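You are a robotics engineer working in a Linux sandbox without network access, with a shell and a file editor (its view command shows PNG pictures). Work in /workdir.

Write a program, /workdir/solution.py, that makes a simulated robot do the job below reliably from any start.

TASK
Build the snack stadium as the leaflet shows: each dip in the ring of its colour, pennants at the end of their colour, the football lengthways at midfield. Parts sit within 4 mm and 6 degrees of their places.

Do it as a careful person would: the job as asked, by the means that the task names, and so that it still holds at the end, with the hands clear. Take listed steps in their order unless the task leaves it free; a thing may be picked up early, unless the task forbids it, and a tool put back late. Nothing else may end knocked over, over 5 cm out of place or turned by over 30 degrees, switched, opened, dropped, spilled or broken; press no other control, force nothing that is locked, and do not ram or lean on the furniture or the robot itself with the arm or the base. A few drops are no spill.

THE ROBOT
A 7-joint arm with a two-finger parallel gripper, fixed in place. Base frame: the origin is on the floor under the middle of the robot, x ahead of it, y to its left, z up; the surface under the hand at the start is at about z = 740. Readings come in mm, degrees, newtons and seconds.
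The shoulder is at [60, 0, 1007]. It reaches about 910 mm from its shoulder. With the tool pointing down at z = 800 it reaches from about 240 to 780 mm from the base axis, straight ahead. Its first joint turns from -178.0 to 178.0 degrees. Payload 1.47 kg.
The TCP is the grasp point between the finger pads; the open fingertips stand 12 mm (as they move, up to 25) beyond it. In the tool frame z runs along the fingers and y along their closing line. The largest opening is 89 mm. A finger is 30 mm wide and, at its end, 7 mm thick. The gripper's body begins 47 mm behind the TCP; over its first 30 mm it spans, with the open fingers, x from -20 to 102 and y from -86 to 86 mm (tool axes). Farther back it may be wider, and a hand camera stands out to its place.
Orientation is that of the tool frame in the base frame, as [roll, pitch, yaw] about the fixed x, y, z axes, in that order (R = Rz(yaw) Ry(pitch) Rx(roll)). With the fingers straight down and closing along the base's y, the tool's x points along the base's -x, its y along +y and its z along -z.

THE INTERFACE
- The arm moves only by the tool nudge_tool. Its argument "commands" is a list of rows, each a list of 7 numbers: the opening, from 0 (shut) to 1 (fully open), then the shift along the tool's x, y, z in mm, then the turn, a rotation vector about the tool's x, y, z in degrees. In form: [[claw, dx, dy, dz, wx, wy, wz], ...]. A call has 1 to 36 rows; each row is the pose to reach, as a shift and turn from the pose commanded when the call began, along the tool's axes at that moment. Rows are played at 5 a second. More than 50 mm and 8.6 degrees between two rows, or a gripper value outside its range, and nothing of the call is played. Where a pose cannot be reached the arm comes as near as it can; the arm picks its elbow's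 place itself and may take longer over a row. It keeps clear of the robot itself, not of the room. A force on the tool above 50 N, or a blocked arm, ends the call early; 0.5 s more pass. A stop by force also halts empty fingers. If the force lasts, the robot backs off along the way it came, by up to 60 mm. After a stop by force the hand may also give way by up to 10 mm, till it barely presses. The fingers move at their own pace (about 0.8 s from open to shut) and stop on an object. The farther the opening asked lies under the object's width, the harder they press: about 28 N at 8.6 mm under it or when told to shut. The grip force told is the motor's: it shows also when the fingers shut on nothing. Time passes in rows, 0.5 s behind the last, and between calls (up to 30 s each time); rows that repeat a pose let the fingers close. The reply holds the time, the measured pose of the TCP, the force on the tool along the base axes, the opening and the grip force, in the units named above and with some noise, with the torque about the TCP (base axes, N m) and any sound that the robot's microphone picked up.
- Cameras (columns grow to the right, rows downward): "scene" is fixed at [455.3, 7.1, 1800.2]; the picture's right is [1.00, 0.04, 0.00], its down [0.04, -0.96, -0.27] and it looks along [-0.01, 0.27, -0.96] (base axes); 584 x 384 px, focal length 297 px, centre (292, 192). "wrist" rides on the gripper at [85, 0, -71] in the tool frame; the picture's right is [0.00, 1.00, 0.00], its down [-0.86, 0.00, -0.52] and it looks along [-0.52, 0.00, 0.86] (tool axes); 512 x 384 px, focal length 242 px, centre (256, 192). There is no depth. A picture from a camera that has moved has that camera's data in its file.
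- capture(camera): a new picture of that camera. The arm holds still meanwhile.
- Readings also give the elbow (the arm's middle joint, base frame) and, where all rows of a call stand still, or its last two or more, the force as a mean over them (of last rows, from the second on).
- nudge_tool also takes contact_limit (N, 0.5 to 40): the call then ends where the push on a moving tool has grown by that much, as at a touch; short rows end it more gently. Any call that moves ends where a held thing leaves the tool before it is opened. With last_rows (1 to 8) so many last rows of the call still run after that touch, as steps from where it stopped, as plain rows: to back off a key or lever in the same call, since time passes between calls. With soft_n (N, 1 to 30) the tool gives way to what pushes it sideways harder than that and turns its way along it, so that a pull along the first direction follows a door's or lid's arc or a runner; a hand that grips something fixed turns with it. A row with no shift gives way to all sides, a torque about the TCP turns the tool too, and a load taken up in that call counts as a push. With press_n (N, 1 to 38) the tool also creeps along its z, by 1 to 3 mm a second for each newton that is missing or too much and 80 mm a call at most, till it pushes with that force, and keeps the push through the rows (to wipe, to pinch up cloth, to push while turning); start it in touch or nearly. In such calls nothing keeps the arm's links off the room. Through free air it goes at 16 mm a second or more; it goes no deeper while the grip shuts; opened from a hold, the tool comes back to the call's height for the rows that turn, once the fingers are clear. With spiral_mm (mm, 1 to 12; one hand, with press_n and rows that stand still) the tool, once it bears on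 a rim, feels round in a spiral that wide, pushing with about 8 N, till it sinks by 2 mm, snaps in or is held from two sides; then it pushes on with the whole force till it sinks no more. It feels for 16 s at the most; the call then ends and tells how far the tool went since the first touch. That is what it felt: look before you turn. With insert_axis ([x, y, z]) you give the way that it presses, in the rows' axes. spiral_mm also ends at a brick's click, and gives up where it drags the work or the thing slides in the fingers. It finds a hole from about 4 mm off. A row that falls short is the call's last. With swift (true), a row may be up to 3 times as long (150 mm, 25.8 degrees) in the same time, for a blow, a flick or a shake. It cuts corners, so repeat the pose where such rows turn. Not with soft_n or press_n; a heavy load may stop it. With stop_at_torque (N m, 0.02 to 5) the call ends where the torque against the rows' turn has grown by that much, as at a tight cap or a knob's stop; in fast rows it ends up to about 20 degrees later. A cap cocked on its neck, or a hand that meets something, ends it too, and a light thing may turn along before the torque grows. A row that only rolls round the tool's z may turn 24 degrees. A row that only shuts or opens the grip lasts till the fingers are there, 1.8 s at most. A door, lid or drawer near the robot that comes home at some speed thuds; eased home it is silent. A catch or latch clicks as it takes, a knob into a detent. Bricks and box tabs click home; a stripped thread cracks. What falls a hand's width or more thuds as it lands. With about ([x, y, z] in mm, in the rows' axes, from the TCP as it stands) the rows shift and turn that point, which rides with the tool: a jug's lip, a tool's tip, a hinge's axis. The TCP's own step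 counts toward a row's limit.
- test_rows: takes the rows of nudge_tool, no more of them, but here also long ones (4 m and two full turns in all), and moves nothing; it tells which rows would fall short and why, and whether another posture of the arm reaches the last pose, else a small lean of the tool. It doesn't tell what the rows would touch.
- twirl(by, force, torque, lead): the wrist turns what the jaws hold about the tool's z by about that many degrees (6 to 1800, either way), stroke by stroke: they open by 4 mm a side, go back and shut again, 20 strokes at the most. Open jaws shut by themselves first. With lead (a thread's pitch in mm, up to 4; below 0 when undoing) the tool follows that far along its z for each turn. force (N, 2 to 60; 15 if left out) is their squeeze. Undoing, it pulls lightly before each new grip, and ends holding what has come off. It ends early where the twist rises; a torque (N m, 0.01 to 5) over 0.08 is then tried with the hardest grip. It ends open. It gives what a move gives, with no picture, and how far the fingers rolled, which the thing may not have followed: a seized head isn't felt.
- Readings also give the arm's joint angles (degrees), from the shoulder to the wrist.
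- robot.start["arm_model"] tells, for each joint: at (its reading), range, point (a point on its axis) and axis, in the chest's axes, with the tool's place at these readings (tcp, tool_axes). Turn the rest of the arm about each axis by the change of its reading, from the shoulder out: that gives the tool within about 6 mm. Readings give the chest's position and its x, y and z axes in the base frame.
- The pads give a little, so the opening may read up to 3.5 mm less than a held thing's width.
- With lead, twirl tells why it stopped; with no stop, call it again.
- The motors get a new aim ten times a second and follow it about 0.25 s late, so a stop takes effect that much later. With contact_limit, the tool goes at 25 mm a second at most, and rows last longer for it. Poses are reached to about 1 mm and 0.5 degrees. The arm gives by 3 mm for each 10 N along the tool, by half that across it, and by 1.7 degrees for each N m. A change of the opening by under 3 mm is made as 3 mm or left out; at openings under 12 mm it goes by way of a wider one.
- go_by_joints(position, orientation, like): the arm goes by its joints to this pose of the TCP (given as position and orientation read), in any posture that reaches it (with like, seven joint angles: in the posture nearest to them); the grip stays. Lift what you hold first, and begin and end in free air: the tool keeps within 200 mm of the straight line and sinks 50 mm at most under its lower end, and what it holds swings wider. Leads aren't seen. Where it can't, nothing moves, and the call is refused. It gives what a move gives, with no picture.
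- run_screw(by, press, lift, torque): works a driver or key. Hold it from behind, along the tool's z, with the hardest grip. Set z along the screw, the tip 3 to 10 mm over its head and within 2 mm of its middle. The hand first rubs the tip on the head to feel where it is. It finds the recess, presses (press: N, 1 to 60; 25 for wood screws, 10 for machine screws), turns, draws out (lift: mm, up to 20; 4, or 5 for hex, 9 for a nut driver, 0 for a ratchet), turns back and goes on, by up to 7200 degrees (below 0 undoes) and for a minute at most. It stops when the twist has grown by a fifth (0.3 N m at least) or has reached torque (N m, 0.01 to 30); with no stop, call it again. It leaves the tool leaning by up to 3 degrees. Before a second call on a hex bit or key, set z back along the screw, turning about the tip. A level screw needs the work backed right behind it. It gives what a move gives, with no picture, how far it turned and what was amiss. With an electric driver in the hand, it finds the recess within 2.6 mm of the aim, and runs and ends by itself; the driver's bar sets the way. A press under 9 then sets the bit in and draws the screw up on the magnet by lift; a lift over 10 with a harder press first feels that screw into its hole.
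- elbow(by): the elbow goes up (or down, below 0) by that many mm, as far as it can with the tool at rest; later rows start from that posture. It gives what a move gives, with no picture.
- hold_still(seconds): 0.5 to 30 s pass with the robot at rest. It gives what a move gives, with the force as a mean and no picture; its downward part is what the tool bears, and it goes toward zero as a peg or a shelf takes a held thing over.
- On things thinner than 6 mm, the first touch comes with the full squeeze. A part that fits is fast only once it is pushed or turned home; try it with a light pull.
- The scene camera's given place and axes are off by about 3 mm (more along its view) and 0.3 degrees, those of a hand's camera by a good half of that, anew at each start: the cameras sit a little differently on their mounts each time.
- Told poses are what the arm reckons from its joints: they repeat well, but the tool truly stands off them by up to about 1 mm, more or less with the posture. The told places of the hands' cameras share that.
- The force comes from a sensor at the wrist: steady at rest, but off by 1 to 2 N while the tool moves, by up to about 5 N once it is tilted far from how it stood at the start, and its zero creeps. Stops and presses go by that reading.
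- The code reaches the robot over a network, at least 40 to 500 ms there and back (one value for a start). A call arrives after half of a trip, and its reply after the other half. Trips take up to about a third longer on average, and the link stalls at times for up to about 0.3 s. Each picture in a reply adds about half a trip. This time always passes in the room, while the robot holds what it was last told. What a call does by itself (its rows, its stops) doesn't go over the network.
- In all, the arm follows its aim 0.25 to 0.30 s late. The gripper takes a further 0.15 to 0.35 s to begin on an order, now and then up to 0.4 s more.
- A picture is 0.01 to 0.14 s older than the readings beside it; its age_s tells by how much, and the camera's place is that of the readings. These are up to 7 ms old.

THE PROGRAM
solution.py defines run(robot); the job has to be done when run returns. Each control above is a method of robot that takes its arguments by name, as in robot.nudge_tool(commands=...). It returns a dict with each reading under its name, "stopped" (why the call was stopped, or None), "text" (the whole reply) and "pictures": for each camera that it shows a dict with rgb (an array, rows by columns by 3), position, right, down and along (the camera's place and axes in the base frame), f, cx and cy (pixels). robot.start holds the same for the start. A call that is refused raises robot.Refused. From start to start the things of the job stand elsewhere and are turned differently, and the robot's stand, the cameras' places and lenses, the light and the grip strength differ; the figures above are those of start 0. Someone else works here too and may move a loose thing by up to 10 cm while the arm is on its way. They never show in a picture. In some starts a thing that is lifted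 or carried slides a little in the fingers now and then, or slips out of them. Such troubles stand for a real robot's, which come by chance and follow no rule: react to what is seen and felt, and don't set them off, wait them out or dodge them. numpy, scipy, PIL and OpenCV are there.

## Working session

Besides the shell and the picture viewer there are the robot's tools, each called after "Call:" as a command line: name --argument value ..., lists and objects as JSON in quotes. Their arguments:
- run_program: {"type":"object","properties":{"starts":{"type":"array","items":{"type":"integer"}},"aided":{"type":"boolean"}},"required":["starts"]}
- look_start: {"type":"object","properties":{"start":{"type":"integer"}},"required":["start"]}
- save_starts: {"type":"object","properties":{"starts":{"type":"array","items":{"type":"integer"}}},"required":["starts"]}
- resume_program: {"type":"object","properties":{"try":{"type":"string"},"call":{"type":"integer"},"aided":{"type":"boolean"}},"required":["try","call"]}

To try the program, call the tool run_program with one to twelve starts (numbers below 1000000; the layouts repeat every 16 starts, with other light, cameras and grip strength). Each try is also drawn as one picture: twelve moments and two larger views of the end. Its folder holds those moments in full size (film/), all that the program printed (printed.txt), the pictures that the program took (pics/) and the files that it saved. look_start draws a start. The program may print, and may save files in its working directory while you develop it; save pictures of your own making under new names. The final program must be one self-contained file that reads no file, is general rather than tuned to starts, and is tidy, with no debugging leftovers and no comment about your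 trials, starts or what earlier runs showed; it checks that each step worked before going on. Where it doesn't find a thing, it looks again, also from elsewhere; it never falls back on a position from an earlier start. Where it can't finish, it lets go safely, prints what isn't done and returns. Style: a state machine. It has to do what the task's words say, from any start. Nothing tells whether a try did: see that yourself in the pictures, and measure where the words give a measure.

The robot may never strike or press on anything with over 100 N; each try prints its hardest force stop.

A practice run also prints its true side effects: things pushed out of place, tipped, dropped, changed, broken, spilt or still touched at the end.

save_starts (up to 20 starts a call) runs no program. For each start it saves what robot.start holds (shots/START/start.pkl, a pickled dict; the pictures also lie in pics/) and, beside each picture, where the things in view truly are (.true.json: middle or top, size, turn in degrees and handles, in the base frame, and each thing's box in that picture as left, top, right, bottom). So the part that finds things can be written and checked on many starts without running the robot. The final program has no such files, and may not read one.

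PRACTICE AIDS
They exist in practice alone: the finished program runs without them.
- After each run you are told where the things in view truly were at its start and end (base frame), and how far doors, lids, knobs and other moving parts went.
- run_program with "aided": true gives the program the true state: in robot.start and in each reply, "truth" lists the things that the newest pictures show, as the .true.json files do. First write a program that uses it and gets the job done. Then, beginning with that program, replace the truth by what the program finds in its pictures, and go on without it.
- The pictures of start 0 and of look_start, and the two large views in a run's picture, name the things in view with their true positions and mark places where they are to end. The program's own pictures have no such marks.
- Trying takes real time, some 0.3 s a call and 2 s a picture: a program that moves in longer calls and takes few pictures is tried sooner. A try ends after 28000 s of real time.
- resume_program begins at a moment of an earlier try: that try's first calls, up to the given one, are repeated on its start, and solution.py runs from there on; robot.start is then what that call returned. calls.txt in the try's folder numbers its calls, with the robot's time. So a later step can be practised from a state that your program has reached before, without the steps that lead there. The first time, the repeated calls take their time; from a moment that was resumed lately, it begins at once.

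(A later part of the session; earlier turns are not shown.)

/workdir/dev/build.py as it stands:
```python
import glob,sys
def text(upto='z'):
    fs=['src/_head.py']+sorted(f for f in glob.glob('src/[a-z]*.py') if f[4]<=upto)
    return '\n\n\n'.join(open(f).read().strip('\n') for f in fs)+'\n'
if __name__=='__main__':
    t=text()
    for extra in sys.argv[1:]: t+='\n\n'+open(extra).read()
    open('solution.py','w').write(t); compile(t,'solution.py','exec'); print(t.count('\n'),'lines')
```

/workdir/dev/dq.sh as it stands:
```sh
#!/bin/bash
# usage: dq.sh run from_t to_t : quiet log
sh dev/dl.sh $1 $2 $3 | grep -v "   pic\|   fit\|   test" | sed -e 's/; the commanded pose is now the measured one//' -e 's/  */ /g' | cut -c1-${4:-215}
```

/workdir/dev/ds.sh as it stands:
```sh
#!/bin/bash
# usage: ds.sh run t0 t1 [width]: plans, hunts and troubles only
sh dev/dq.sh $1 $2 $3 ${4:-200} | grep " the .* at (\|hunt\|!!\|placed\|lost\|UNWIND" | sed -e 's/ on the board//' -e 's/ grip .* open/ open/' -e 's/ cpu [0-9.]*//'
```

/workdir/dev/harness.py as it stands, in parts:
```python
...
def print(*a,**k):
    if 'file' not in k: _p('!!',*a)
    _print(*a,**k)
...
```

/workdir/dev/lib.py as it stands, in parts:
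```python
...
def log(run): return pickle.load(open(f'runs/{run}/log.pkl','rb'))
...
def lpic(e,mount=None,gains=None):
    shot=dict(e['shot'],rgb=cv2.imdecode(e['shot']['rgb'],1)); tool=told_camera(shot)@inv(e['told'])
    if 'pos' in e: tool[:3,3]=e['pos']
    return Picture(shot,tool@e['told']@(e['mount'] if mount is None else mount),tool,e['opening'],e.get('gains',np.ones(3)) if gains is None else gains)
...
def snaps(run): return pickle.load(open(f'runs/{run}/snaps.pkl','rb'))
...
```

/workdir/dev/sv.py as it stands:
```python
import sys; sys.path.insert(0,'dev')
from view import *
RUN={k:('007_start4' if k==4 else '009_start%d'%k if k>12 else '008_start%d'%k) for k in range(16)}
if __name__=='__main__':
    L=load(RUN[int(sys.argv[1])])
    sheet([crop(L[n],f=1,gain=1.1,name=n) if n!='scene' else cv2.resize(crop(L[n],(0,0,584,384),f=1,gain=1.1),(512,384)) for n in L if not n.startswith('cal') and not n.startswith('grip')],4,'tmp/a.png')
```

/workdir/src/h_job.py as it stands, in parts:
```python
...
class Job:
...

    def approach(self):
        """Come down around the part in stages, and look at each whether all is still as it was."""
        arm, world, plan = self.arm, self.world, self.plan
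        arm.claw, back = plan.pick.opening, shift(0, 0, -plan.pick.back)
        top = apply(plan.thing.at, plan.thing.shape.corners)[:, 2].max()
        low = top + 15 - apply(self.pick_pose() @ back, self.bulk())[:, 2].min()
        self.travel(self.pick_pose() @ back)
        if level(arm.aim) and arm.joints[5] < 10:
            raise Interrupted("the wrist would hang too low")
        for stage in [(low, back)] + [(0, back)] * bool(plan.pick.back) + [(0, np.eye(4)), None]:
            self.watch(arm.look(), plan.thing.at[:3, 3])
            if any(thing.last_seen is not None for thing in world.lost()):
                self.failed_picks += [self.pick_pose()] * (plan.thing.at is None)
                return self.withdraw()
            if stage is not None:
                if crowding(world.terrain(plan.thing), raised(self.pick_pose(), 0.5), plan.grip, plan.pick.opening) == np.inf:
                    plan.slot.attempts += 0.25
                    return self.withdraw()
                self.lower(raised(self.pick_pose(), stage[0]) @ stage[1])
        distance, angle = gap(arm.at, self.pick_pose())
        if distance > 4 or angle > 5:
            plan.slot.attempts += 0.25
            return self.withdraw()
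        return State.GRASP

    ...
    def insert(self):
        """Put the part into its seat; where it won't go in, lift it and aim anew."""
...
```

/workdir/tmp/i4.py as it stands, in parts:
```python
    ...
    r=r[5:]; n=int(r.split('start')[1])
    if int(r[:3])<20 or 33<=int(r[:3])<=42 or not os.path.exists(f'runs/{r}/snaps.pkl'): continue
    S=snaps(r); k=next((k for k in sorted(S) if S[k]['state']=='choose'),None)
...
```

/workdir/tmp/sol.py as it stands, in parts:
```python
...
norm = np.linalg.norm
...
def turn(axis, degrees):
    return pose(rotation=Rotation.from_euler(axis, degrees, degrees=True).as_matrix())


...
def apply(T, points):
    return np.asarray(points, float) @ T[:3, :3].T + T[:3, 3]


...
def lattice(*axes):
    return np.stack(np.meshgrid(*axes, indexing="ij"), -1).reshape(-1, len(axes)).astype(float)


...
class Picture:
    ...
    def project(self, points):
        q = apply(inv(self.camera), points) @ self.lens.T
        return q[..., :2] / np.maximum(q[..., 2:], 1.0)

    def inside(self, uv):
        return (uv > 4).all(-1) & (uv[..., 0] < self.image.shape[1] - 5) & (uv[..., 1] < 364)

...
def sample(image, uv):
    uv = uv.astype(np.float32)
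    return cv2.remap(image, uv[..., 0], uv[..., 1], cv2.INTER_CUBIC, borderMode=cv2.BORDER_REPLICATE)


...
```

Call:
run_program --starts '[36,39,40,41,42,43,44,45]' --aided true

```text
start 36: the program ran to its end; ended at 1224 s after 577 calls; force stops 0; side effects: none; picture: runs/048_start36/film.png
truly, at the start (base frame, mm): stadium field middle [427.0, -68.0, 761.0], turned -89.0 degrees; corner tower middle [304.0, 145.0, 778.0], turned -96.0 degrees; corner tower middle [598.0, 215.0, 778.0], turned -97.0 degrees; corner tower middle [428.0, 189.0, 778.0], turned -147.0 degrees; corner tower middle [617.0, -38.0, 778.0], turned -159.0 degrees; long stadium wall middle [417.0, 249.0, 777.0], turned 0.0 degrees; long stadium wall middle [417.0, 289.0, 777.0], turned 0.0 degrees; short stadium wall middle [417.0, 329.0, 777.0], turned 0.0 degrees; short stadium wall middle [417.0, 369.0, 777.0], turned 0.0 degrees; salsa dip middle [436.0, -287.0, 758.0], turned -92.0 degrees; guacamole dip middle [319.0, -289.0, 758.0], turned 93.0 degrees; queso dip middle [383.0, -360.0, 758.0], turned -92.0 degrees; sour cream dip middle [292.0, -372.0, 758.0], turned 10.0 degrees; goal post middle [628.0, -376.0, 792.0], turned -146.0 degrees; goal post middle [600.0, -252.0, 792.0], turned 156.0 degrees; scoreboard middle [449.0, -391.0, 767.0], turned -85.0 degrees
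truly, at the end (base frame, mm): stadium field middle [427.0, -68.0, 761.0], turned -89.0 degrees; corner tower middle [315.0, 81.0, 789.0], turned -90.0 degrees; corner tower middle [539.0, -216.0, 789.0], turned -89.0 degrees; corner tower middle [320.0, -219.0, 789.0], turned -88.0 degrees; corner tower middle [535.0, 83.0, 789.0], turned -179.0 degrees; long stadium wall middle [317.0, -70.0, 781.0], turned -89.0 degrees; long stadium wall middle [537.0, -66.0, 781.0], turned -89.0 degrees; short stadium wall middle [424.0, 82.0, 781.0], turned 1.0 degrees; short stadium wall middle [429.0, -217.0, 781.0], turned 1.0 degrees; salsa dip middle [501.0, -5.0, 770.0], turned -19.0 degrees; guacamole dip middle [503.0, -129.0, 770.0], turned 151.0 degrees; queso dip middle [353.0, -7.0, 770.0], turned -49.0 degrees; sour cream dip middle [354.0, -130.0, 770.0], turned 33.0 degrees; goal post middle [429.0, -181.0, 804.0], turned -89.0 degrees; goal post middle [425.0, 45.0, 804.0], turned -89.0 degrees; scoreboard middle [537.0, -67.0, 823.0], turned -89.0 degrees
Interrupted in CARRY: stopped in row 9: the held thing left the tool; the commanded pose is now the measured one
The snack stadium is built.

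start 39: the program ran to its end; ended at 1443 s after 708 calls; force stops 0; side effects: none; picture: runs/048_start39/film.png
truly, at the start (base frame, mm): stadium field middle [548.0, 92.0, 761.0], turned -170.0 degrees; corner tower middle [436.0, 324.0, 778.0], turned -58.0 degrees; corner tower middle [621.0, 301.0, 778.0], turned 41.0 degrees; corner tower middle [512.0, 290.0, 778.0], turned -115.0 degrees; corner tower middle [383.0, 419.0, 778.0], turned 138.0 degrees; long stadium wall middle [566.0, 375.0, 777.0], turned 2.0 degrees; long stadium wall middle [564.0, 415.0, 777.0], turned 2.0 degrees; short stadium wall middle [563.0, 455.0, 777.0], turned 2.0 degrees; short stadium wall middle [561.0, 495.0, 777.0], turned 2.0 degrees; salsa dip middle [487.0, -128.0, 758.0], turned -76.0 degrees; guacamole dip middle [394.0, -122.0, 758.0], turned 0.0 degrees; queso dip middle [493.0, -260.0, 758.0], turned -105.0 degrees; sour cream dip middle [414.0, -238.0, 758.0], turned -162.0 degrees; goal post middle [604.0, -107.0, 792.0], turned -98.0 degrees; goal post middle [690.0, -150.0, 792.0], turned -43.0 degrees; scoreboard middle [829.0, -184.0, 767.0], turned 179.0 degrees
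truly, at the end (base frame, mm): stadium field middle [548.0, 93.0, 761.0], turned -170.0 degrees; corner tower middle [381.0, 175.0, 789.0], turned -172.0 degrees; corner tower middle [715.0, 10.0, 789.0], turned 10.0 degrees; corner tower middle [677.0, 227.0, 789.0], turned -170.0 degrees; corner tower middle [420.0, -42.0, 789.0], turned 9.0 degrees; long stadium wall middle [529.0, 200.0, 781.0], turned 10.0 degrees; long stadium wall middle [567.0, -16.0, 781.0], turned 10.0 degrees; short stadium wall middle [696.0, 118.0, 781.0], turned -80.0 degrees; short stadium wall middle [400.0, 67.0, 781.0], turned 100.0 degrees; salsa dip middle [623.0, 31.0, 770.0], turned -52.0 degrees; guacamole dip middle [500.0, 9.0, 770.0], turned 10.0 degrees; queso dip middle [597.0, 177.0, 770.0], turned -49.0 degrees; sour cream dip middle [474.0, 154.0, 770.0], turned -104.0 degrees; goal post middle [437.0, 73.0, 804.0], turned 10.0 degrees; goal post middle [660.0, 113.0, 804.0], turned 10.0 degrees; scoreboard middle [567.0, -16.0, 823.0], turned -170.0 degrees
Interrupted in CARRY: stopped in row 13: the held thing left the tool; the commanded pose is now the measured one
Interrupted in CARRY: stopped in row 9: the held thing left the tool; the commanded pose is now the measured one
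The snack stadium is built.

start 40: the program ran to its end; ended at 1415 s after 673 calls; force stops 0; side effects: none; picture: runs/048_start40/film.png
truly, at the start (base frame, mm): stadium field middle [335.0, 340.0, 761.0], turned -41.0 degrees; corner tower middle [91.0, 405.0, 778.0], turned 97.0 degrees; corner tower middle [166.0, 481.0, 778.0], turned -52.0 degrees; corner tower middle [360.0, 594.0, 778.0], turned -94.0 degrees; corner tower middle [469.0, 486.0, 778.0], turned 100.0 degrees; long stadium wall middle [161.0, 568.0, 777.0], turned 37.0 degrees; long stadium wall middle [137.0, 600.0, 777.0], turned 37.0 degrees; short stadium wall middle [113.0, 632.0, 777.0], turned 37.0 degrees; short stadium wall middle [89.0, 664.0, 777.0], turned 37.0 degrees; salsa dip middle [501.0, 160.0, 758.0], turned 105.0 degrees; guacamole dip middle [400.0, 61.0, 758.0], turned -74.0 degrees; queso dip middle [545.0, 74.0, 758.0], turned -44.0 degrees; sour cream dip middle [455.0, -3.0, 758.0], turned -127.0 degrees; goal post middle [567.0, 244.0, 792.0], turned 5.0 degrees; goal post middle [658.0, 321.0, 792.0], turned -82.0 degrees; scoreboard middle [627.0, 153.0, 767.0], turned -59.0 degrees
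truly, at the end (base frame, mm): stadium field middle [335.0, 340.0, 761.0], turned -42.0 degrees; corner tower middle [520.0, 323.0, 789.0], turned 48.0 degrees; corner tower middle [374.0, 158.0, 789.0], turned -41.0 degrees; corner tower middle [150.0, 357.0, 789.0], turned -131.0 degrees; corner tower middle [295.0, 522.0, 789.0], turned 138.0 degrees; long stadium wall middle [261.0, 258.0, 781.0], turned 138.0 degrees; long stadium wall middle [407.0, 423.0, 781.0], turned 138.0 degrees; short stadium wall middle [222.0, 439.0, 781.0], turned 48.0 degrees; short stadium wall middle [446.0, 241.0, 781.0], turned 49.0 degrees; salsa dip middle [338.0, 438.0, 770.0], turned 156.0 degrees; guacamole dip middle [431.0, 356.0, 770.0], turned -38.0 degrees; queso dip middle [239.0, 327.0, 770.0], turned 6.0 degrees; sour cream dip middle [333.0, 244.0, 770.0], turned -77.0 degrees; goal post middle [419.0, 265.0, 804.0], turned -41.0 degrees; goal post middle [250.0, 415.0, 804.0], turned -41.0 degrees; scoreboard middle [406.0, 423.0, 823.0], turned 138.0 degrees
Interrupted in CARRY: stopped in row 6: the held thing left the tool; the commanded pose is now the measured one
The snack stadium is built.

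start 41: the program ran to its end; ended at 1165 s after 528 calls; force stops 0; side effects: none; picture: runs/048_start41/film.png
truly, at the start (base frame, mm): stadium field middle [405.0, 21.0, 761.0], turned -90.0 degrees; corner tower middle [320.0, 259.0, 778.0], turned -164.0 degrees; corner tower middle [410.0, 261.0, 778.0], turned 5.0 degrees; corner tower middle [665.0, 293.0, 778.0], turned -77.0 degrees; corner tower middle [573.0, 236.0, 778.0], turned -124.0 degrees; long stadium wall middle [395.0, 335.0, 777.0], turned -10.0 degrees; long stadium wall middle [401.0, 375.0, 777.0], turned -10.0 degrees; short stadium wall middle [408.0, 414.0, 777.0], turned -10.0 degrees; short stadium wall middle [415.0, 453.0, 777.0], turned -10.0 degrees; salsa dip middle [376.0, -197.0, 758.0], turned -96.0 degrees; guacamole dip middle [303.0, -193.0, 758.0], turned -87.0 degrees; queso dip middle [383.0, -267.0, 758.0], turned -1.0 degrees; sour cream dip middle [277.0, -282.0, 758.0], turned -95.0 degrees; goal post middle [591.0, -41.0, 792.0], turned 113.0 degrees; goal post middle [619.0, -267.0, 792.0], turned 80.0 degrees; scoreboard middle [598.0, -137.0, 767.0], turned -91.0 degrees
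truly, at the end (base frame, mm): stadium field middle [405.0, 20.0, 761.0], turned -90.0 degrees; corner tower middle [516.0, -129.0, 789.0], turned -180.0 degrees; corner tower middle [296.0, -130.0, 789.0], turned 0.0 degrees; corner tower middle [294.0, 170.0, 789.0], turned -92.0 degrees; corner tower middle [514.0, 171.0, 789.0], turned -180.0 degrees; long stadium wall middle [515.0, 21.0, 781.0], turned 90.0 degrees; long stadium wall middle [295.0, 20.0, 781.0], turned 90.0 degrees; short stadium wall middle [405.0, -129.0, 781.0], turned 0.0 degrees; short stadium wall middle [403.0, 170.0, 781.0], turned 0.0 degrees; salsa dip middle [480.0, 83.0, 770.0], turned -128.0 degrees; guacamole dip middle [480.0, -41.0, 770.0], turned -12.0 degrees; queso dip middle [332.0, 82.0, 770.0], turned 90.0 degrees; sour cream dip middle [332.0, -42.0, 770.0], turned -50.0 degrees; goal post middle [404.0, 133.0, 804.0], turned 90.0 degrees; goal post middle [405.0, -93.0, 804.0], turned 90.0 degrees; scoreboard middle [515.0, 20.0, 823.0], turned -90.0 degrees
The snack stadium is built.

start 42: the program ran to its end; ended at 1046 s after 523 calls; force stops 0; side effects: none; picture: runs/048_start42/film.png
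truly, at the start (base frame, mm): stadium field middle [343.0, 400.0, 761.0], turned -45.0 degrees; corner tower middle [153.0, 502.0, 778.0], turned -34.0 degrees; corner tower middle [155.0, 349.0, 778.0], turned -16.0 degrees; corner tower middle [303.0, 657.0, 778.0], turned 26.0 degrees; corner tower middle [467.0, 559.0, 778.0], turned 14.0 degrees; long stadium wall middle [140.0, 618.0, 777.0], turned 53.0 degrees; long stadium wall middle [108.0, 643.0, 777.0], turned 53.0 degrees; short stadium wall middle [76.0, 667.0, 777.0], turned 53.0 degrees; short stadium wall middle [44.0, 691.0, 777.0], turned 53.0 degrees; salsa dip middle [517.0, 240.0, 758.0], turned -142.0 degrees; guacamole dip middle [419.0, 159.0, 758.0], turned -39.0 degrees; queso dip middle [560.0, 183.0, 758.0], turned -39.0 degrees; sour cream dip middle [515.0, 87.0, 758.0], turned -23.0 degrees; goal post middle [618.0, 434.0, 792.0], turned 154.0 degrees; goal post middle [518.0, 478.0, 792.0], turned 96.0 degrees; scoreboard middle [629.0, 115.0, 767.0], turned 178.0 degrees
truly, at the end (base frame, mm): stadium field middle [343.0, 400.0, 761.0], turned -45.0 degrees; corner tower middle [371.0, 215.0, 789.0], turned -45.0 degrees; corner tower middle [527.0, 371.0, 789.0], turned -45.0 degrees; corner tower middle [315.0, 583.0, 789.0], turned 45.0 degrees; corner tower middle [159.0, 428.0, 789.0], turned 43.0 degrees; long stadium wall middle [265.0, 321.0, 781.0], turned -45.0 degrees; long stadium wall middle [421.0, 477.0, 781.0], turned 135.0 degrees; short stadium wall middle [237.0, 505.0, 781.0], turned 45.0 degrees; short stadium wall middle [448.0, 293.0, 781.0], turned 45.0 degrees; salsa dip middle [352.0, 496.0, 770.0], turned -51.0 degrees; guacamole dip middle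 [440.0, 409.0, 770.0], turned 22.0 degrees; queso dip middle [247.0, 392.0, 770.0], turned -69.0 degrees; sour cream dip middle [335.0, 304.0, 770.0], turned 22.0 degrees; goal post middle [263.0, 479.0, 804.0], turned 135.0 degrees; goal post middle [423.0, 320.0, 804.0], turned 135.0 degrees; scoreboard middle [420.0, 477.0, 823.0], turned -45.0 degrees
The snack stadium is built.

start 43: the program ran to its end; ended at 1226 s after 526 calls; force stops 0; side effects: none; picture: runs/048_start43/film.png
truly, at the start (base frame, mm): stadium field middle [404.0, 336.0, 761.0], turned -41.0 degrees; corner tower middle [125.0, 399.0, 778.0], turned -145.0 degrees; corner tower middle [251.0, 508.0, 778.0], turned 88.0 degrees; corner tower middle [488.0, 549.0, 778.0], turned 73.0 degrees; corner tower middle [590.0, 444.0, 778.0], turned 164.0 degrees; long stadium wall middle [173.0, 523.0, 777.0], turned 45.0 degrees; long stadium wall middle [145.0, 551.0, 777.0], turned 45.0 degrees; short stadium wall middle [117.0, 580.0, 777.0], turned 45.0 degrees; short stadium wall middle [89.0, 608.0, 777.0], turned 45.0 degrees; salsa dip middle [541.0, 162.0, 758.0], turned -40.0 degrees; guacamole dip middle [475.0, 77.0, 758.0], turned 141.0 degrees; queso dip middle [612.0, 70.0, 758.0], turned -32.0 degrees; sour cream dip middle [533.0, 16.0, 758.0], turned 63.0 degrees; goal post middle [657.0, 368.0, 792.0], turned 12.0 degrees; goal post middle [647.0, 249.0, 792.0], turned 39.0 degrees; scoreboard middle [751.0, 306.0, 767.0], turned -69.0 degrees
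truly, at the end (base frame, mm): stadium field middle [404.0, 336.0, 761.0], turned -41.0 degrees; corner tower middle [219.0, 353.0, 789.0], turned 138.0 degrees; corner tower middle [364.0, 518.0, 789.0], turned 49.0 degrees; corner tower middle [589.0, 320.0, 789.0], turned 49.0 degrees; corner tower middle [444.0, 154.0, 789.0], turned 139.0 degrees; long stadium wall middle [331.0, 253.0, 781.0], turned -41.0 degrees; long stadium wall middle [476.0, 419.0, 781.0], turned -41.0 degrees; short stadium wall middle [516.0, 236.0, 781.0], turned 49.0 degrees; short stadium wall middle [291.0, 435.0, 781.0], turned 49.0 degrees; salsa dip middle [407.0, 433.0, 770.0], turned 49.0 degrees; guacamole dip middle [500.0, 351.0, 770.0], turned -179.0 degrees; queso dip middle [309.0, 322.0, 770.0], turned -79.0 degrees; sour cream dip middle [403.0, 240.0, 770.0], turned 88.0 degrees; goal post middle [489.0, 261.0, 804.0], turned -41.0 degrees; goal post middle [320.0, 411.0, 804.0], turned 139.0 degrees; scoreboard middle [477.0, 418.0, 823.0], turned 139.0 degrees
The snack stadium is built.

start 44: the program ran to its end; ended at 1028 s after 524 calls; force stops 0; side effects: none; picture: runs/048_start44/film.png
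truly, at the start (base frame, mm): stadium field middle [383.0, 375.0, 761.0], turned -46.0 degrees; corner tower middle [155.0, 459.0, 778.0], turned 60.0 degrees; corner tower middle [430.0, 622.0, 778.0], turned 68.0 degrees; corner tower middle [202.0, 492.0, 778.0], turned -47.0 degrees; corner tower middle [349.0, 703.0, 778.0], turned -13.0 degrees; long stadium wall middle [200.0, 596.0, 777.0], turned 46.0 degrees; long stadium wall middle [171.0, 624.0, 777.0], turned 46.0 degrees; short stadium wall middle [142.0, 651.0, 777.0], turned 46.0 degrees; short stadium wall middle [113.0, 679.0, 777.0], turned 46.0 degrees; salsa dip middle [500.0, 187.0, 758.0], turned 143.0 degrees; guacamole dip middle [448.0, 111.0, 758.0], turned -43.0 degrees; queso dip middle [572.0, 118.0, 758.0], turned -45.0 degrees; sour cream dip middle [515.0, 79.0, 758.0], turned -51.0 degrees; goal post middle [573.0, 235.0, 792.0], turned -48.0 degrees; goal post middle [611.0, 452.0, 792.0], turned 88.0 degrees; scoreboard middle [727.0, 310.0, 767.0], turned -174.0 degrees
truly, at the end (base frame, mm): stadium field middle [383.0, 375.0, 761.0], turned -46.0 degrees; corner tower middle [567.0, 345.0, 789.0], turned 45.0 degrees; corner tower middle [357.0, 559.0, 789.0], turned 44.0 degrees; corner tower middle [409.0, 191.0, 789.0], turned -46.0 degrees; corner tower middle [200.0, 405.0, 789.0], turned -46.0 degrees; long stadium wall middle [304.0, 299.0, 781.0], turned 135.0 degrees; long stadium wall middle [462.0, 452.0, 781.0], turned 134.0 degrees; short stadium wall middle [487.0, 268.0, 781.0], turned 44.0 degrees; short stadium wall middle [278.0, 482.0, 781.0], turned 44.0 degrees; salsa dip middle [394.0, 472.0, 770.0], turned -153.0 degrees; guacamole dip middle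 [480.0, 384.0, 770.0], turned -12.0 degrees; queso dip middle [287.0, 368.0, 770.0], turned 3.0 degrees; sour cream dip middle [375.0, 279.0, 770.0], turned -19.0 degrees; goal post middle [462.0, 295.0, 804.0], turned -45.0 degrees; goal post middle [304.0, 456.0, 804.0], turned 134.0 degrees; scoreboard middle [462.0, 452.0, 823.0], turned -46.0 degrees
The snack stadium is built.

start 45: the program ran to its end; ended at 1143 s after 531 calls; force stops 0; side effects: none; picture: runs/048_start45/film.png
truly, at the start (base frame, mm): stadium field middle [349.0, 329.0, 761.0], turned -45.0 degrees; corner tower middle [80.0, 386.0, 778.0], turned -46.0 degrees; corner tower middle [156.0, 450.0, 778.0], turned -45.0 degrees; corner tower middle [463.0, 477.0, 778.0], turned -152.0 degrees; corner tower middle [241.0, 523.0, 778.0], turned 101.0 degrees; long stadium wall middle [156.0, 547.0, 777.0], turned 42.0 degrees; long stadium wall middle [130.0, 576.0, 777.0], turned 42.0 degrees; short stadium wall middle [103.0, 606.0, 777.0], turned 42.0 degrees; short stadium wall middle [76.0, 636.0, 777.0], turned 42.0 degrees; salsa dip middle [503.0, 157.0, 758.0], turned -37.0 degrees; guacamole dip middle [430.0, 104.0, 758.0], turned -36.0 degrees; queso dip middle [539.0, 62.0, 758.0], turned -29.0 degrees; sour cream dip middle [481.0, -45.0, 758.0], turned -116.0 degrees; goal post middle [614.0, 336.0, 792.0], turned 66.0 degrees; goal post middle [674.0, 265.0, 792.0], turned -157.0 degrees; scoreboard middle [586.0, 107.0, 767.0], turned -46.0 degrees
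truly, at the end (base frame, mm): stadium field middle [349.0, 329.0, 761.0], turned -45.0 degrees; corner tower middle [166.0, 359.0, 789.0], turned -47.0 degrees; corner tower middle [376.0, 145.0, 789.0], turned -46.0 degrees; corner tower middle [533.0, 300.0, 789.0], turned -135.0 degrees; corner tower middle [323.0, 514.0, 789.0], turned 45.0 degrees; long stadium wall middle [271.0, 252.0, 781.0], turned 135.0 degrees; long stadium wall middle [427.0, 406.0, 781.0], turned 134.0 degrees; short stadium wall middle [454.0, 222.0, 781.0], turned 45.0 degrees; short stadium wall middle [244.0, 436.0, 781.0], turned 45.0 degrees; salsa dip middle [359.0, 426.0, 770.0], turned 46.0 degrees; guacamole dip middle [446.0, 338.0, 770.0], turned 37.0 degrees; queso dip middle [254.0, 322.0, 770.0], turned 6.0 degrees; sour cream dip middle [341.0, 234.0, 770.0], turned -59.0 degrees; goal post middle [428.0, 249.0, 804.0], turned 135.0 degrees; goal post middle [270.0, 410.0, 804.0], turned 134.0 degrees; scoreboard middle [427.0, 407.0, 823.0], turned 134.0 degrees
The snack stadium is built.
```

```bash
cd /workdir; python tmp/sum.py 048 | grep -v "true in hand.*pennant" | cut -c1-170; for r in 36 39 40; do echo == $r; sh dev/ds.sh 048_start$r 0 2000 150 | grep -A5 "!!" | cut -c1-150; done
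```

```text
== 048_start36 1223.9 !! The snack stadium is built.
    |  11.0 SURVEY call 3
   short wall at (150, 0) |  752.2 !! Interrupted in CARRY: stopped in row 9: the held thing left the tool; the commanded pose is now the measured one
   short wall at (150, 0) |  757.9 SEARCH call 360
   inserts 20 spirals 0 final (1.6, 0.6)
== 048_start39 1442.8 !! The snack stadium is built.
    |  7.3 SURVEY call 2
   white dip at (62, -74) |  172.0 held s0.18 n196 [-0.35 -0.05 0.13 -0. -0.03 0. ] SLID [ 0. -0. -18.92 0. 0. 0. ]
   yellow dip at (-62, -74) |  226.7 SEARCH call 116
   long wall at (0, 110) |  669.8 !! Interrupted in CARRY: stopped in row 13: the held thing left the tool; the commanded pose is now the measured one
   long wall at (0, 110) |  675.5 SEARCH call 350
   short wall at (150, 0) |  898.9 !! Interrupted in CARRY: stopped in row 9: the held thing left the tool; the commanded pose is now the measured one
   short wall at (150, 0) |  904.5 SEARCH call 447
   short wall at (-150, 0) | 1005.7 held s0.86 n149 [ 0.16 -0.06 0.62 0. -0.23 -0. ] SLID [ 0.3 -0.48 -0.05 0.05 0.02 -0.32]
   inserts 20 spirals 0 final (1.8, 0.1)
   true in hand: pic 25 t 172.0 white dip [-0.8 -0.1 19.7] tilt 1 vs 0.2
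== 048_start40 1414.5 !! The snack stadium is built.
    |  7.6 SURVEY call 2
   short wall at (150, 0) |  829.0 !! Interrupted in CARRY: stopped in row 6: the held thing left the tool; the commanded pose is now the measured one
   short wall at (150, 0) |  834.8 SEARCH call 392
   scoreboard at (0, 110) | 1002.6 held s0.52 n127 [-0.03 -0.05 0.44 0.01 -0.03 -0.04] SLID [ 0. -0. -4.67 0. 0. 0. ]
   blue pennant at (-150, -110) | 1341.4 held s0.78 n156 [-0.03 0.14 -0.34 -0.01 0.07 -0.43] SLID [-0.76 -0.21 0.7 -0.09 0.7 0.36]
   inserts 23 spirals 0 final (1.9, 0.6)
   true in hand: pic 85 t 608.5 long wall [ 6.1 -0.6  2.6] tilt 0 vs 0.2
   true in hand: pic 86 t 611.7 long wall [ 6.  -0.5  3. ] tilt 0 vs 0.2
   true in hand: pic 87 t 622.2 long wall [ 3.6 -0.5  1.3] tilt 1 vs 1.3
   true in hand: pic 93 t 696.1 long wall [-1.7  0.   6.9] tilt 2 vs 0.3
   true in hand: pic 94 t 699.3 long wall [-1.7  0.   6.6] tilt 2 vs 0.3
   true in hand: pic 124 t 1002.6 scoreboard [ 0.8 -0.   4.2] tilt 0 vs 0.2
== 048_start41 1165.2 !! The snack stadium is built.
    |  8.4 SURVEY call 2
   inserts 20 spirals 0 final (1.5, 0.0)
== 048_start42 1046.1 !! The snack stadium is built.
    |  6.6 SURVEY call 2
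   inserts 20 spirals 0 final (1.9, 0.3)
== 048_start43 1226.3 !! The snack stadium is built.
    |  10.0 SURVEY call 2
   inserts 20 spirals 0 final (1.9, 0.6)
== 048_start44 1027.9 !! The snack stadium is built.
    |  6.6 SURVEY call 2
   inserts 20 spirals 0 final (1.6, 0.2)
== 048_start45 1143.2 !! The snack stadium is built.
    |  7.3 SURVEY call 2
   inserts 20 spirals 0 final (2.3, 0.4)
== 36
 752.2 !! Interrupted in CARRY: stopped in row 9: the held thing left the tool
 786.4 hunt short wall 70 pics 5 [438.4 295.3 772.5] u[ 0. -0.68 0.73] marks [ 1.36 -2.01] [([437.0, 296.0, 773.0], 44)]
 786.4 lost []
 824.1 hunt short wall 25 pics 5 [438.6 295. 771.9] u[ 0. -0.67 0.74] marks [ 1.34 -1.97] [([437.0, 296.0, 773.0], 44)]
 824.1 the short wall at (-150, 0) cost 8.6 open 26/26 at [11.89 -0. 61.59] w 6 back 24 0 pick [ 35. 477. 796
 903.7 placed short wall [-1.29 -0.29 -0.01 -0.02 0.01 -0.24] OK
--
1223.9 !! The snack stadium is built.
== 39
 669.8 !! Interrupted in CARRY: stopped in row 13: the held thing left the tool
 702.5 hunt long wall 70 pics 5 [584.1 314.4 769. ] u[-0. 0. 1.] marks [ 0.21 -0.4 ] [([584.0, 314.0, 769.0], 0)]
 702.5 lost []
 737.6 hunt long wall 25 pics 5 [584.1 314.3 769. ] u[-0. 0. 1.] marks [ 0.11 -0.25] [([584.0, 314.0, 769.0], 0)]
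 737.6 the long wall at (0, -110) cost 1.5 open 26/26 at [ 7.5 -0. 53.13] w 6 back 0 0 pick [ 31. 618. 793. -
 809.5 placed long wall [-0.14 -0.85 -0.08 0.05 0.01 0.11] OK
--
 898.9 !! Interrupted in CARRY: stopped in row 9: the held thing left the tool
 931.2 hunt short wall 70 pics 5 [574.5 409.4 766.4] u[ 0.01 -1. 0.01] marks [ 2.19 -2.64] [([575.0, 408.0, 767.0], 90)]
 931.2 lost []
 964.0 hunt short wall 25 pics 5 [574.3 409.2 766.9] u[ 0.01 -1. 0.01] marks [ 2.58 -3.02] [([575.0, 408.0, 767.0], 90)]
 964.0 the short wall at (-150, 0) cost 27.2 open 78/78 at [ 1.98 15.79 29. ] w 58 REST [447. -28. 832.] u[-0
1043.5 hunt short wall 25 pics 5 [426.4 -48.6 829.7] u[-0.69 -0.72 0.01] marks [ 2.61 -3.03] [([426.0, -49.0, 830.0], 90)]
--
1442.8 !! The snack stadium is built.
== 40
 829.0 !! Interrupted in CARRY: stopped in row 6: the held thing left the tool
 862.3 hunt short wall 70 pics 5 [ 91.5 665.5 777.1] u[ 0. -0. 1.] marks [ 0.21 -0.39] [([91.0, 666.0, 777.0], 0)]
 862.3 lost []
 898.3 hunt short wall 25 pics 5 [ 91.5 665.3 777.1] u[ 0. -0. 1.] marks [ 0.11 -0.22] [([91.0, 666.0, 777.0], 0)]
 898.3 the short wall at (150, 0) cost 6.0 open 26/26 at [13.33 -0. 57.88] w 6 back 0 0 pick [ 86. 675. 806. 
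 971.1 placed short wall [-0.38 0.54 0.01 0.01 0.06 0.2 ] OK
--
1414.5 !! The snack stadium is built.
```

```bash
cd /workdir && cat > dev/ends.py <<'E'
"""contact sheet of the end state: per run, a plan view made from the last inspection pictures + the scene end picture"""
import sys,glob,json; import cv2,numpy as np
tiles=[]
for r in sorted(glob.glob('runs/'+sys.argv[1]+'*'),key=lambda r:int(r.split('start')[1])):
    if len(sys.argv)>2 and r.split('start')[1] not in sys.argv[2:]: continue
    fs=sorted(glob.glob(r+'/pics/*_wrist.png'),key=lambda f:int(f.split('/')[-1].split('_')[0]))
    im=cv2.imread(fs[-2])[:300,56:456]; cv2.putText(im,r.split('start')[1],(4,20),0,.7,(255,0,255),2); tiles.append(im)
while len(tiles)%4: tiles.append(0*tiles[0])
cv2.imwrite('tmp/o.png',np.vstack([np.hstack(tiles[i:i+4]) for i in range(0,len(tiles),4)]))
E
python dev/ends.py 048
```

```text
(no output)
```

View /workdir/tmp/o.png

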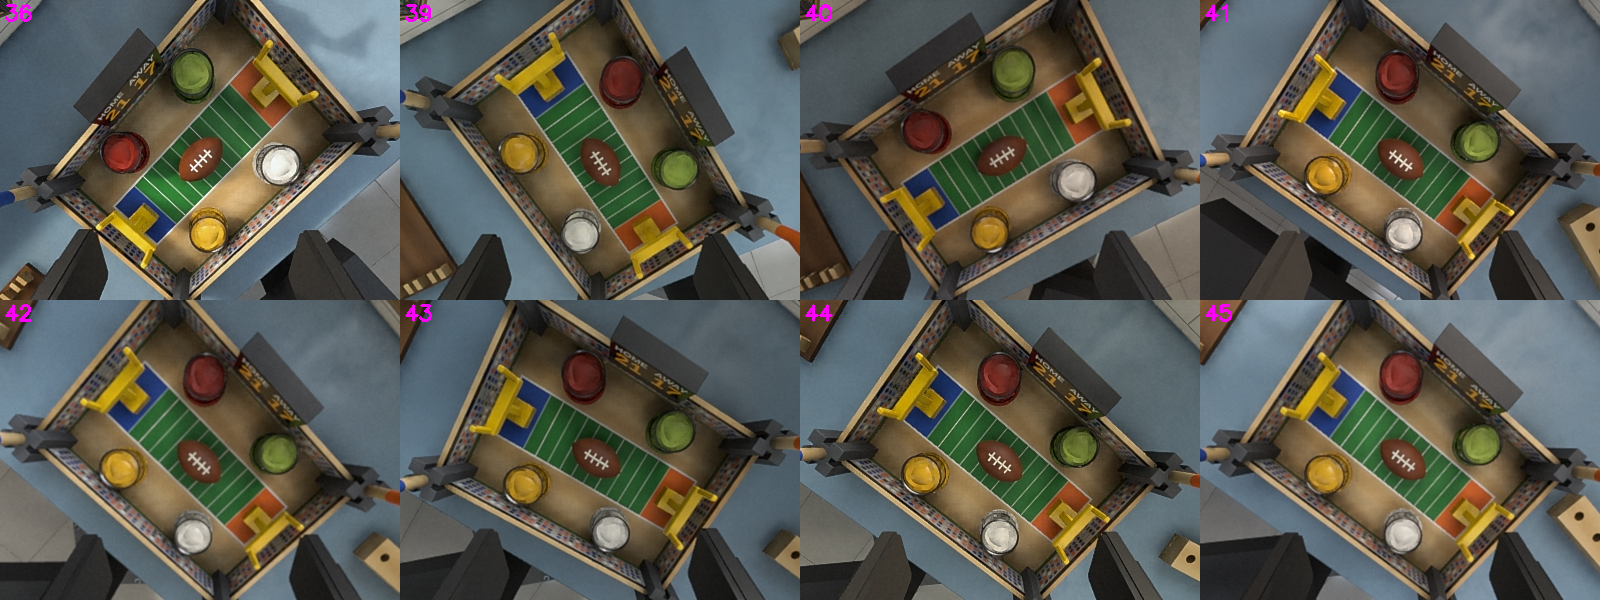

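```bash
cd /workdir && cat > tmp/lf.py <<'E'
import sys,glob,os; sys.path.insert(0,'dev')
from lib import *
seen={}
for r in sorted(glob.glob('runs/0*')):
    r=r[5:]; n=int(r.split('start')[1])
    if int(r[:3])<30 or 33<=int(r[:3])<=44 or not os.path.exists(f'runs/{r}/snaps.pkl'): continue
    S=snaps(r); k=next((k for k in sorted(S) if S[k]['state']=='approach'),None)
    if k is None or k>120: continue
    seen[n%16]=(r,S[k])
tiles=[]
for n,(r,d) in sorted(seen.items()):
    T=d['things'][1][2]; L=log(r)[:12]; best=None
    G=lattice(np.linspace(297,0,280),np.linspace(-210,210,396))[:,::-1]; P=apply(T@turn('x',60),np.c_[G,0*G[:,0]])
    for e in L:
        if e['state']!='survey': continue
        p=lpic(e,d['mount']); uv=p.project(P); ok=p.inside(uv)&(sample(p.clear,uv.reshape(280,396,2)).ravel()>.5); sc=ok.mean()**3/norm(p.eye-P.mean(0))
        if best is None or sc>best[0]: best=(sc,sample(p.image,uv.reshape(280,396,2)))
    im=np.clip(best[1][...,::-1]*1.3,0,255).astype(np.uint8).copy(); cv2.putText(im,str(n),(360,20),0,.7,(255,0,255),2); tiles.append(im)
print(sorted(seen))
while len(tiles)%4: tiles.append(0*tiles[0])
cv2.imwrite('tmp/o.png',np.vstack([np.hstack(tiles[i:i+4]) for i in range(0,len(tiles),4)]))
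E
python tmp/lf.py
```

```text
[0, 1, 2, 3, 4, 5, 6, 7, 8, 9, 10, 11, 12, 13, 14, 15]
```

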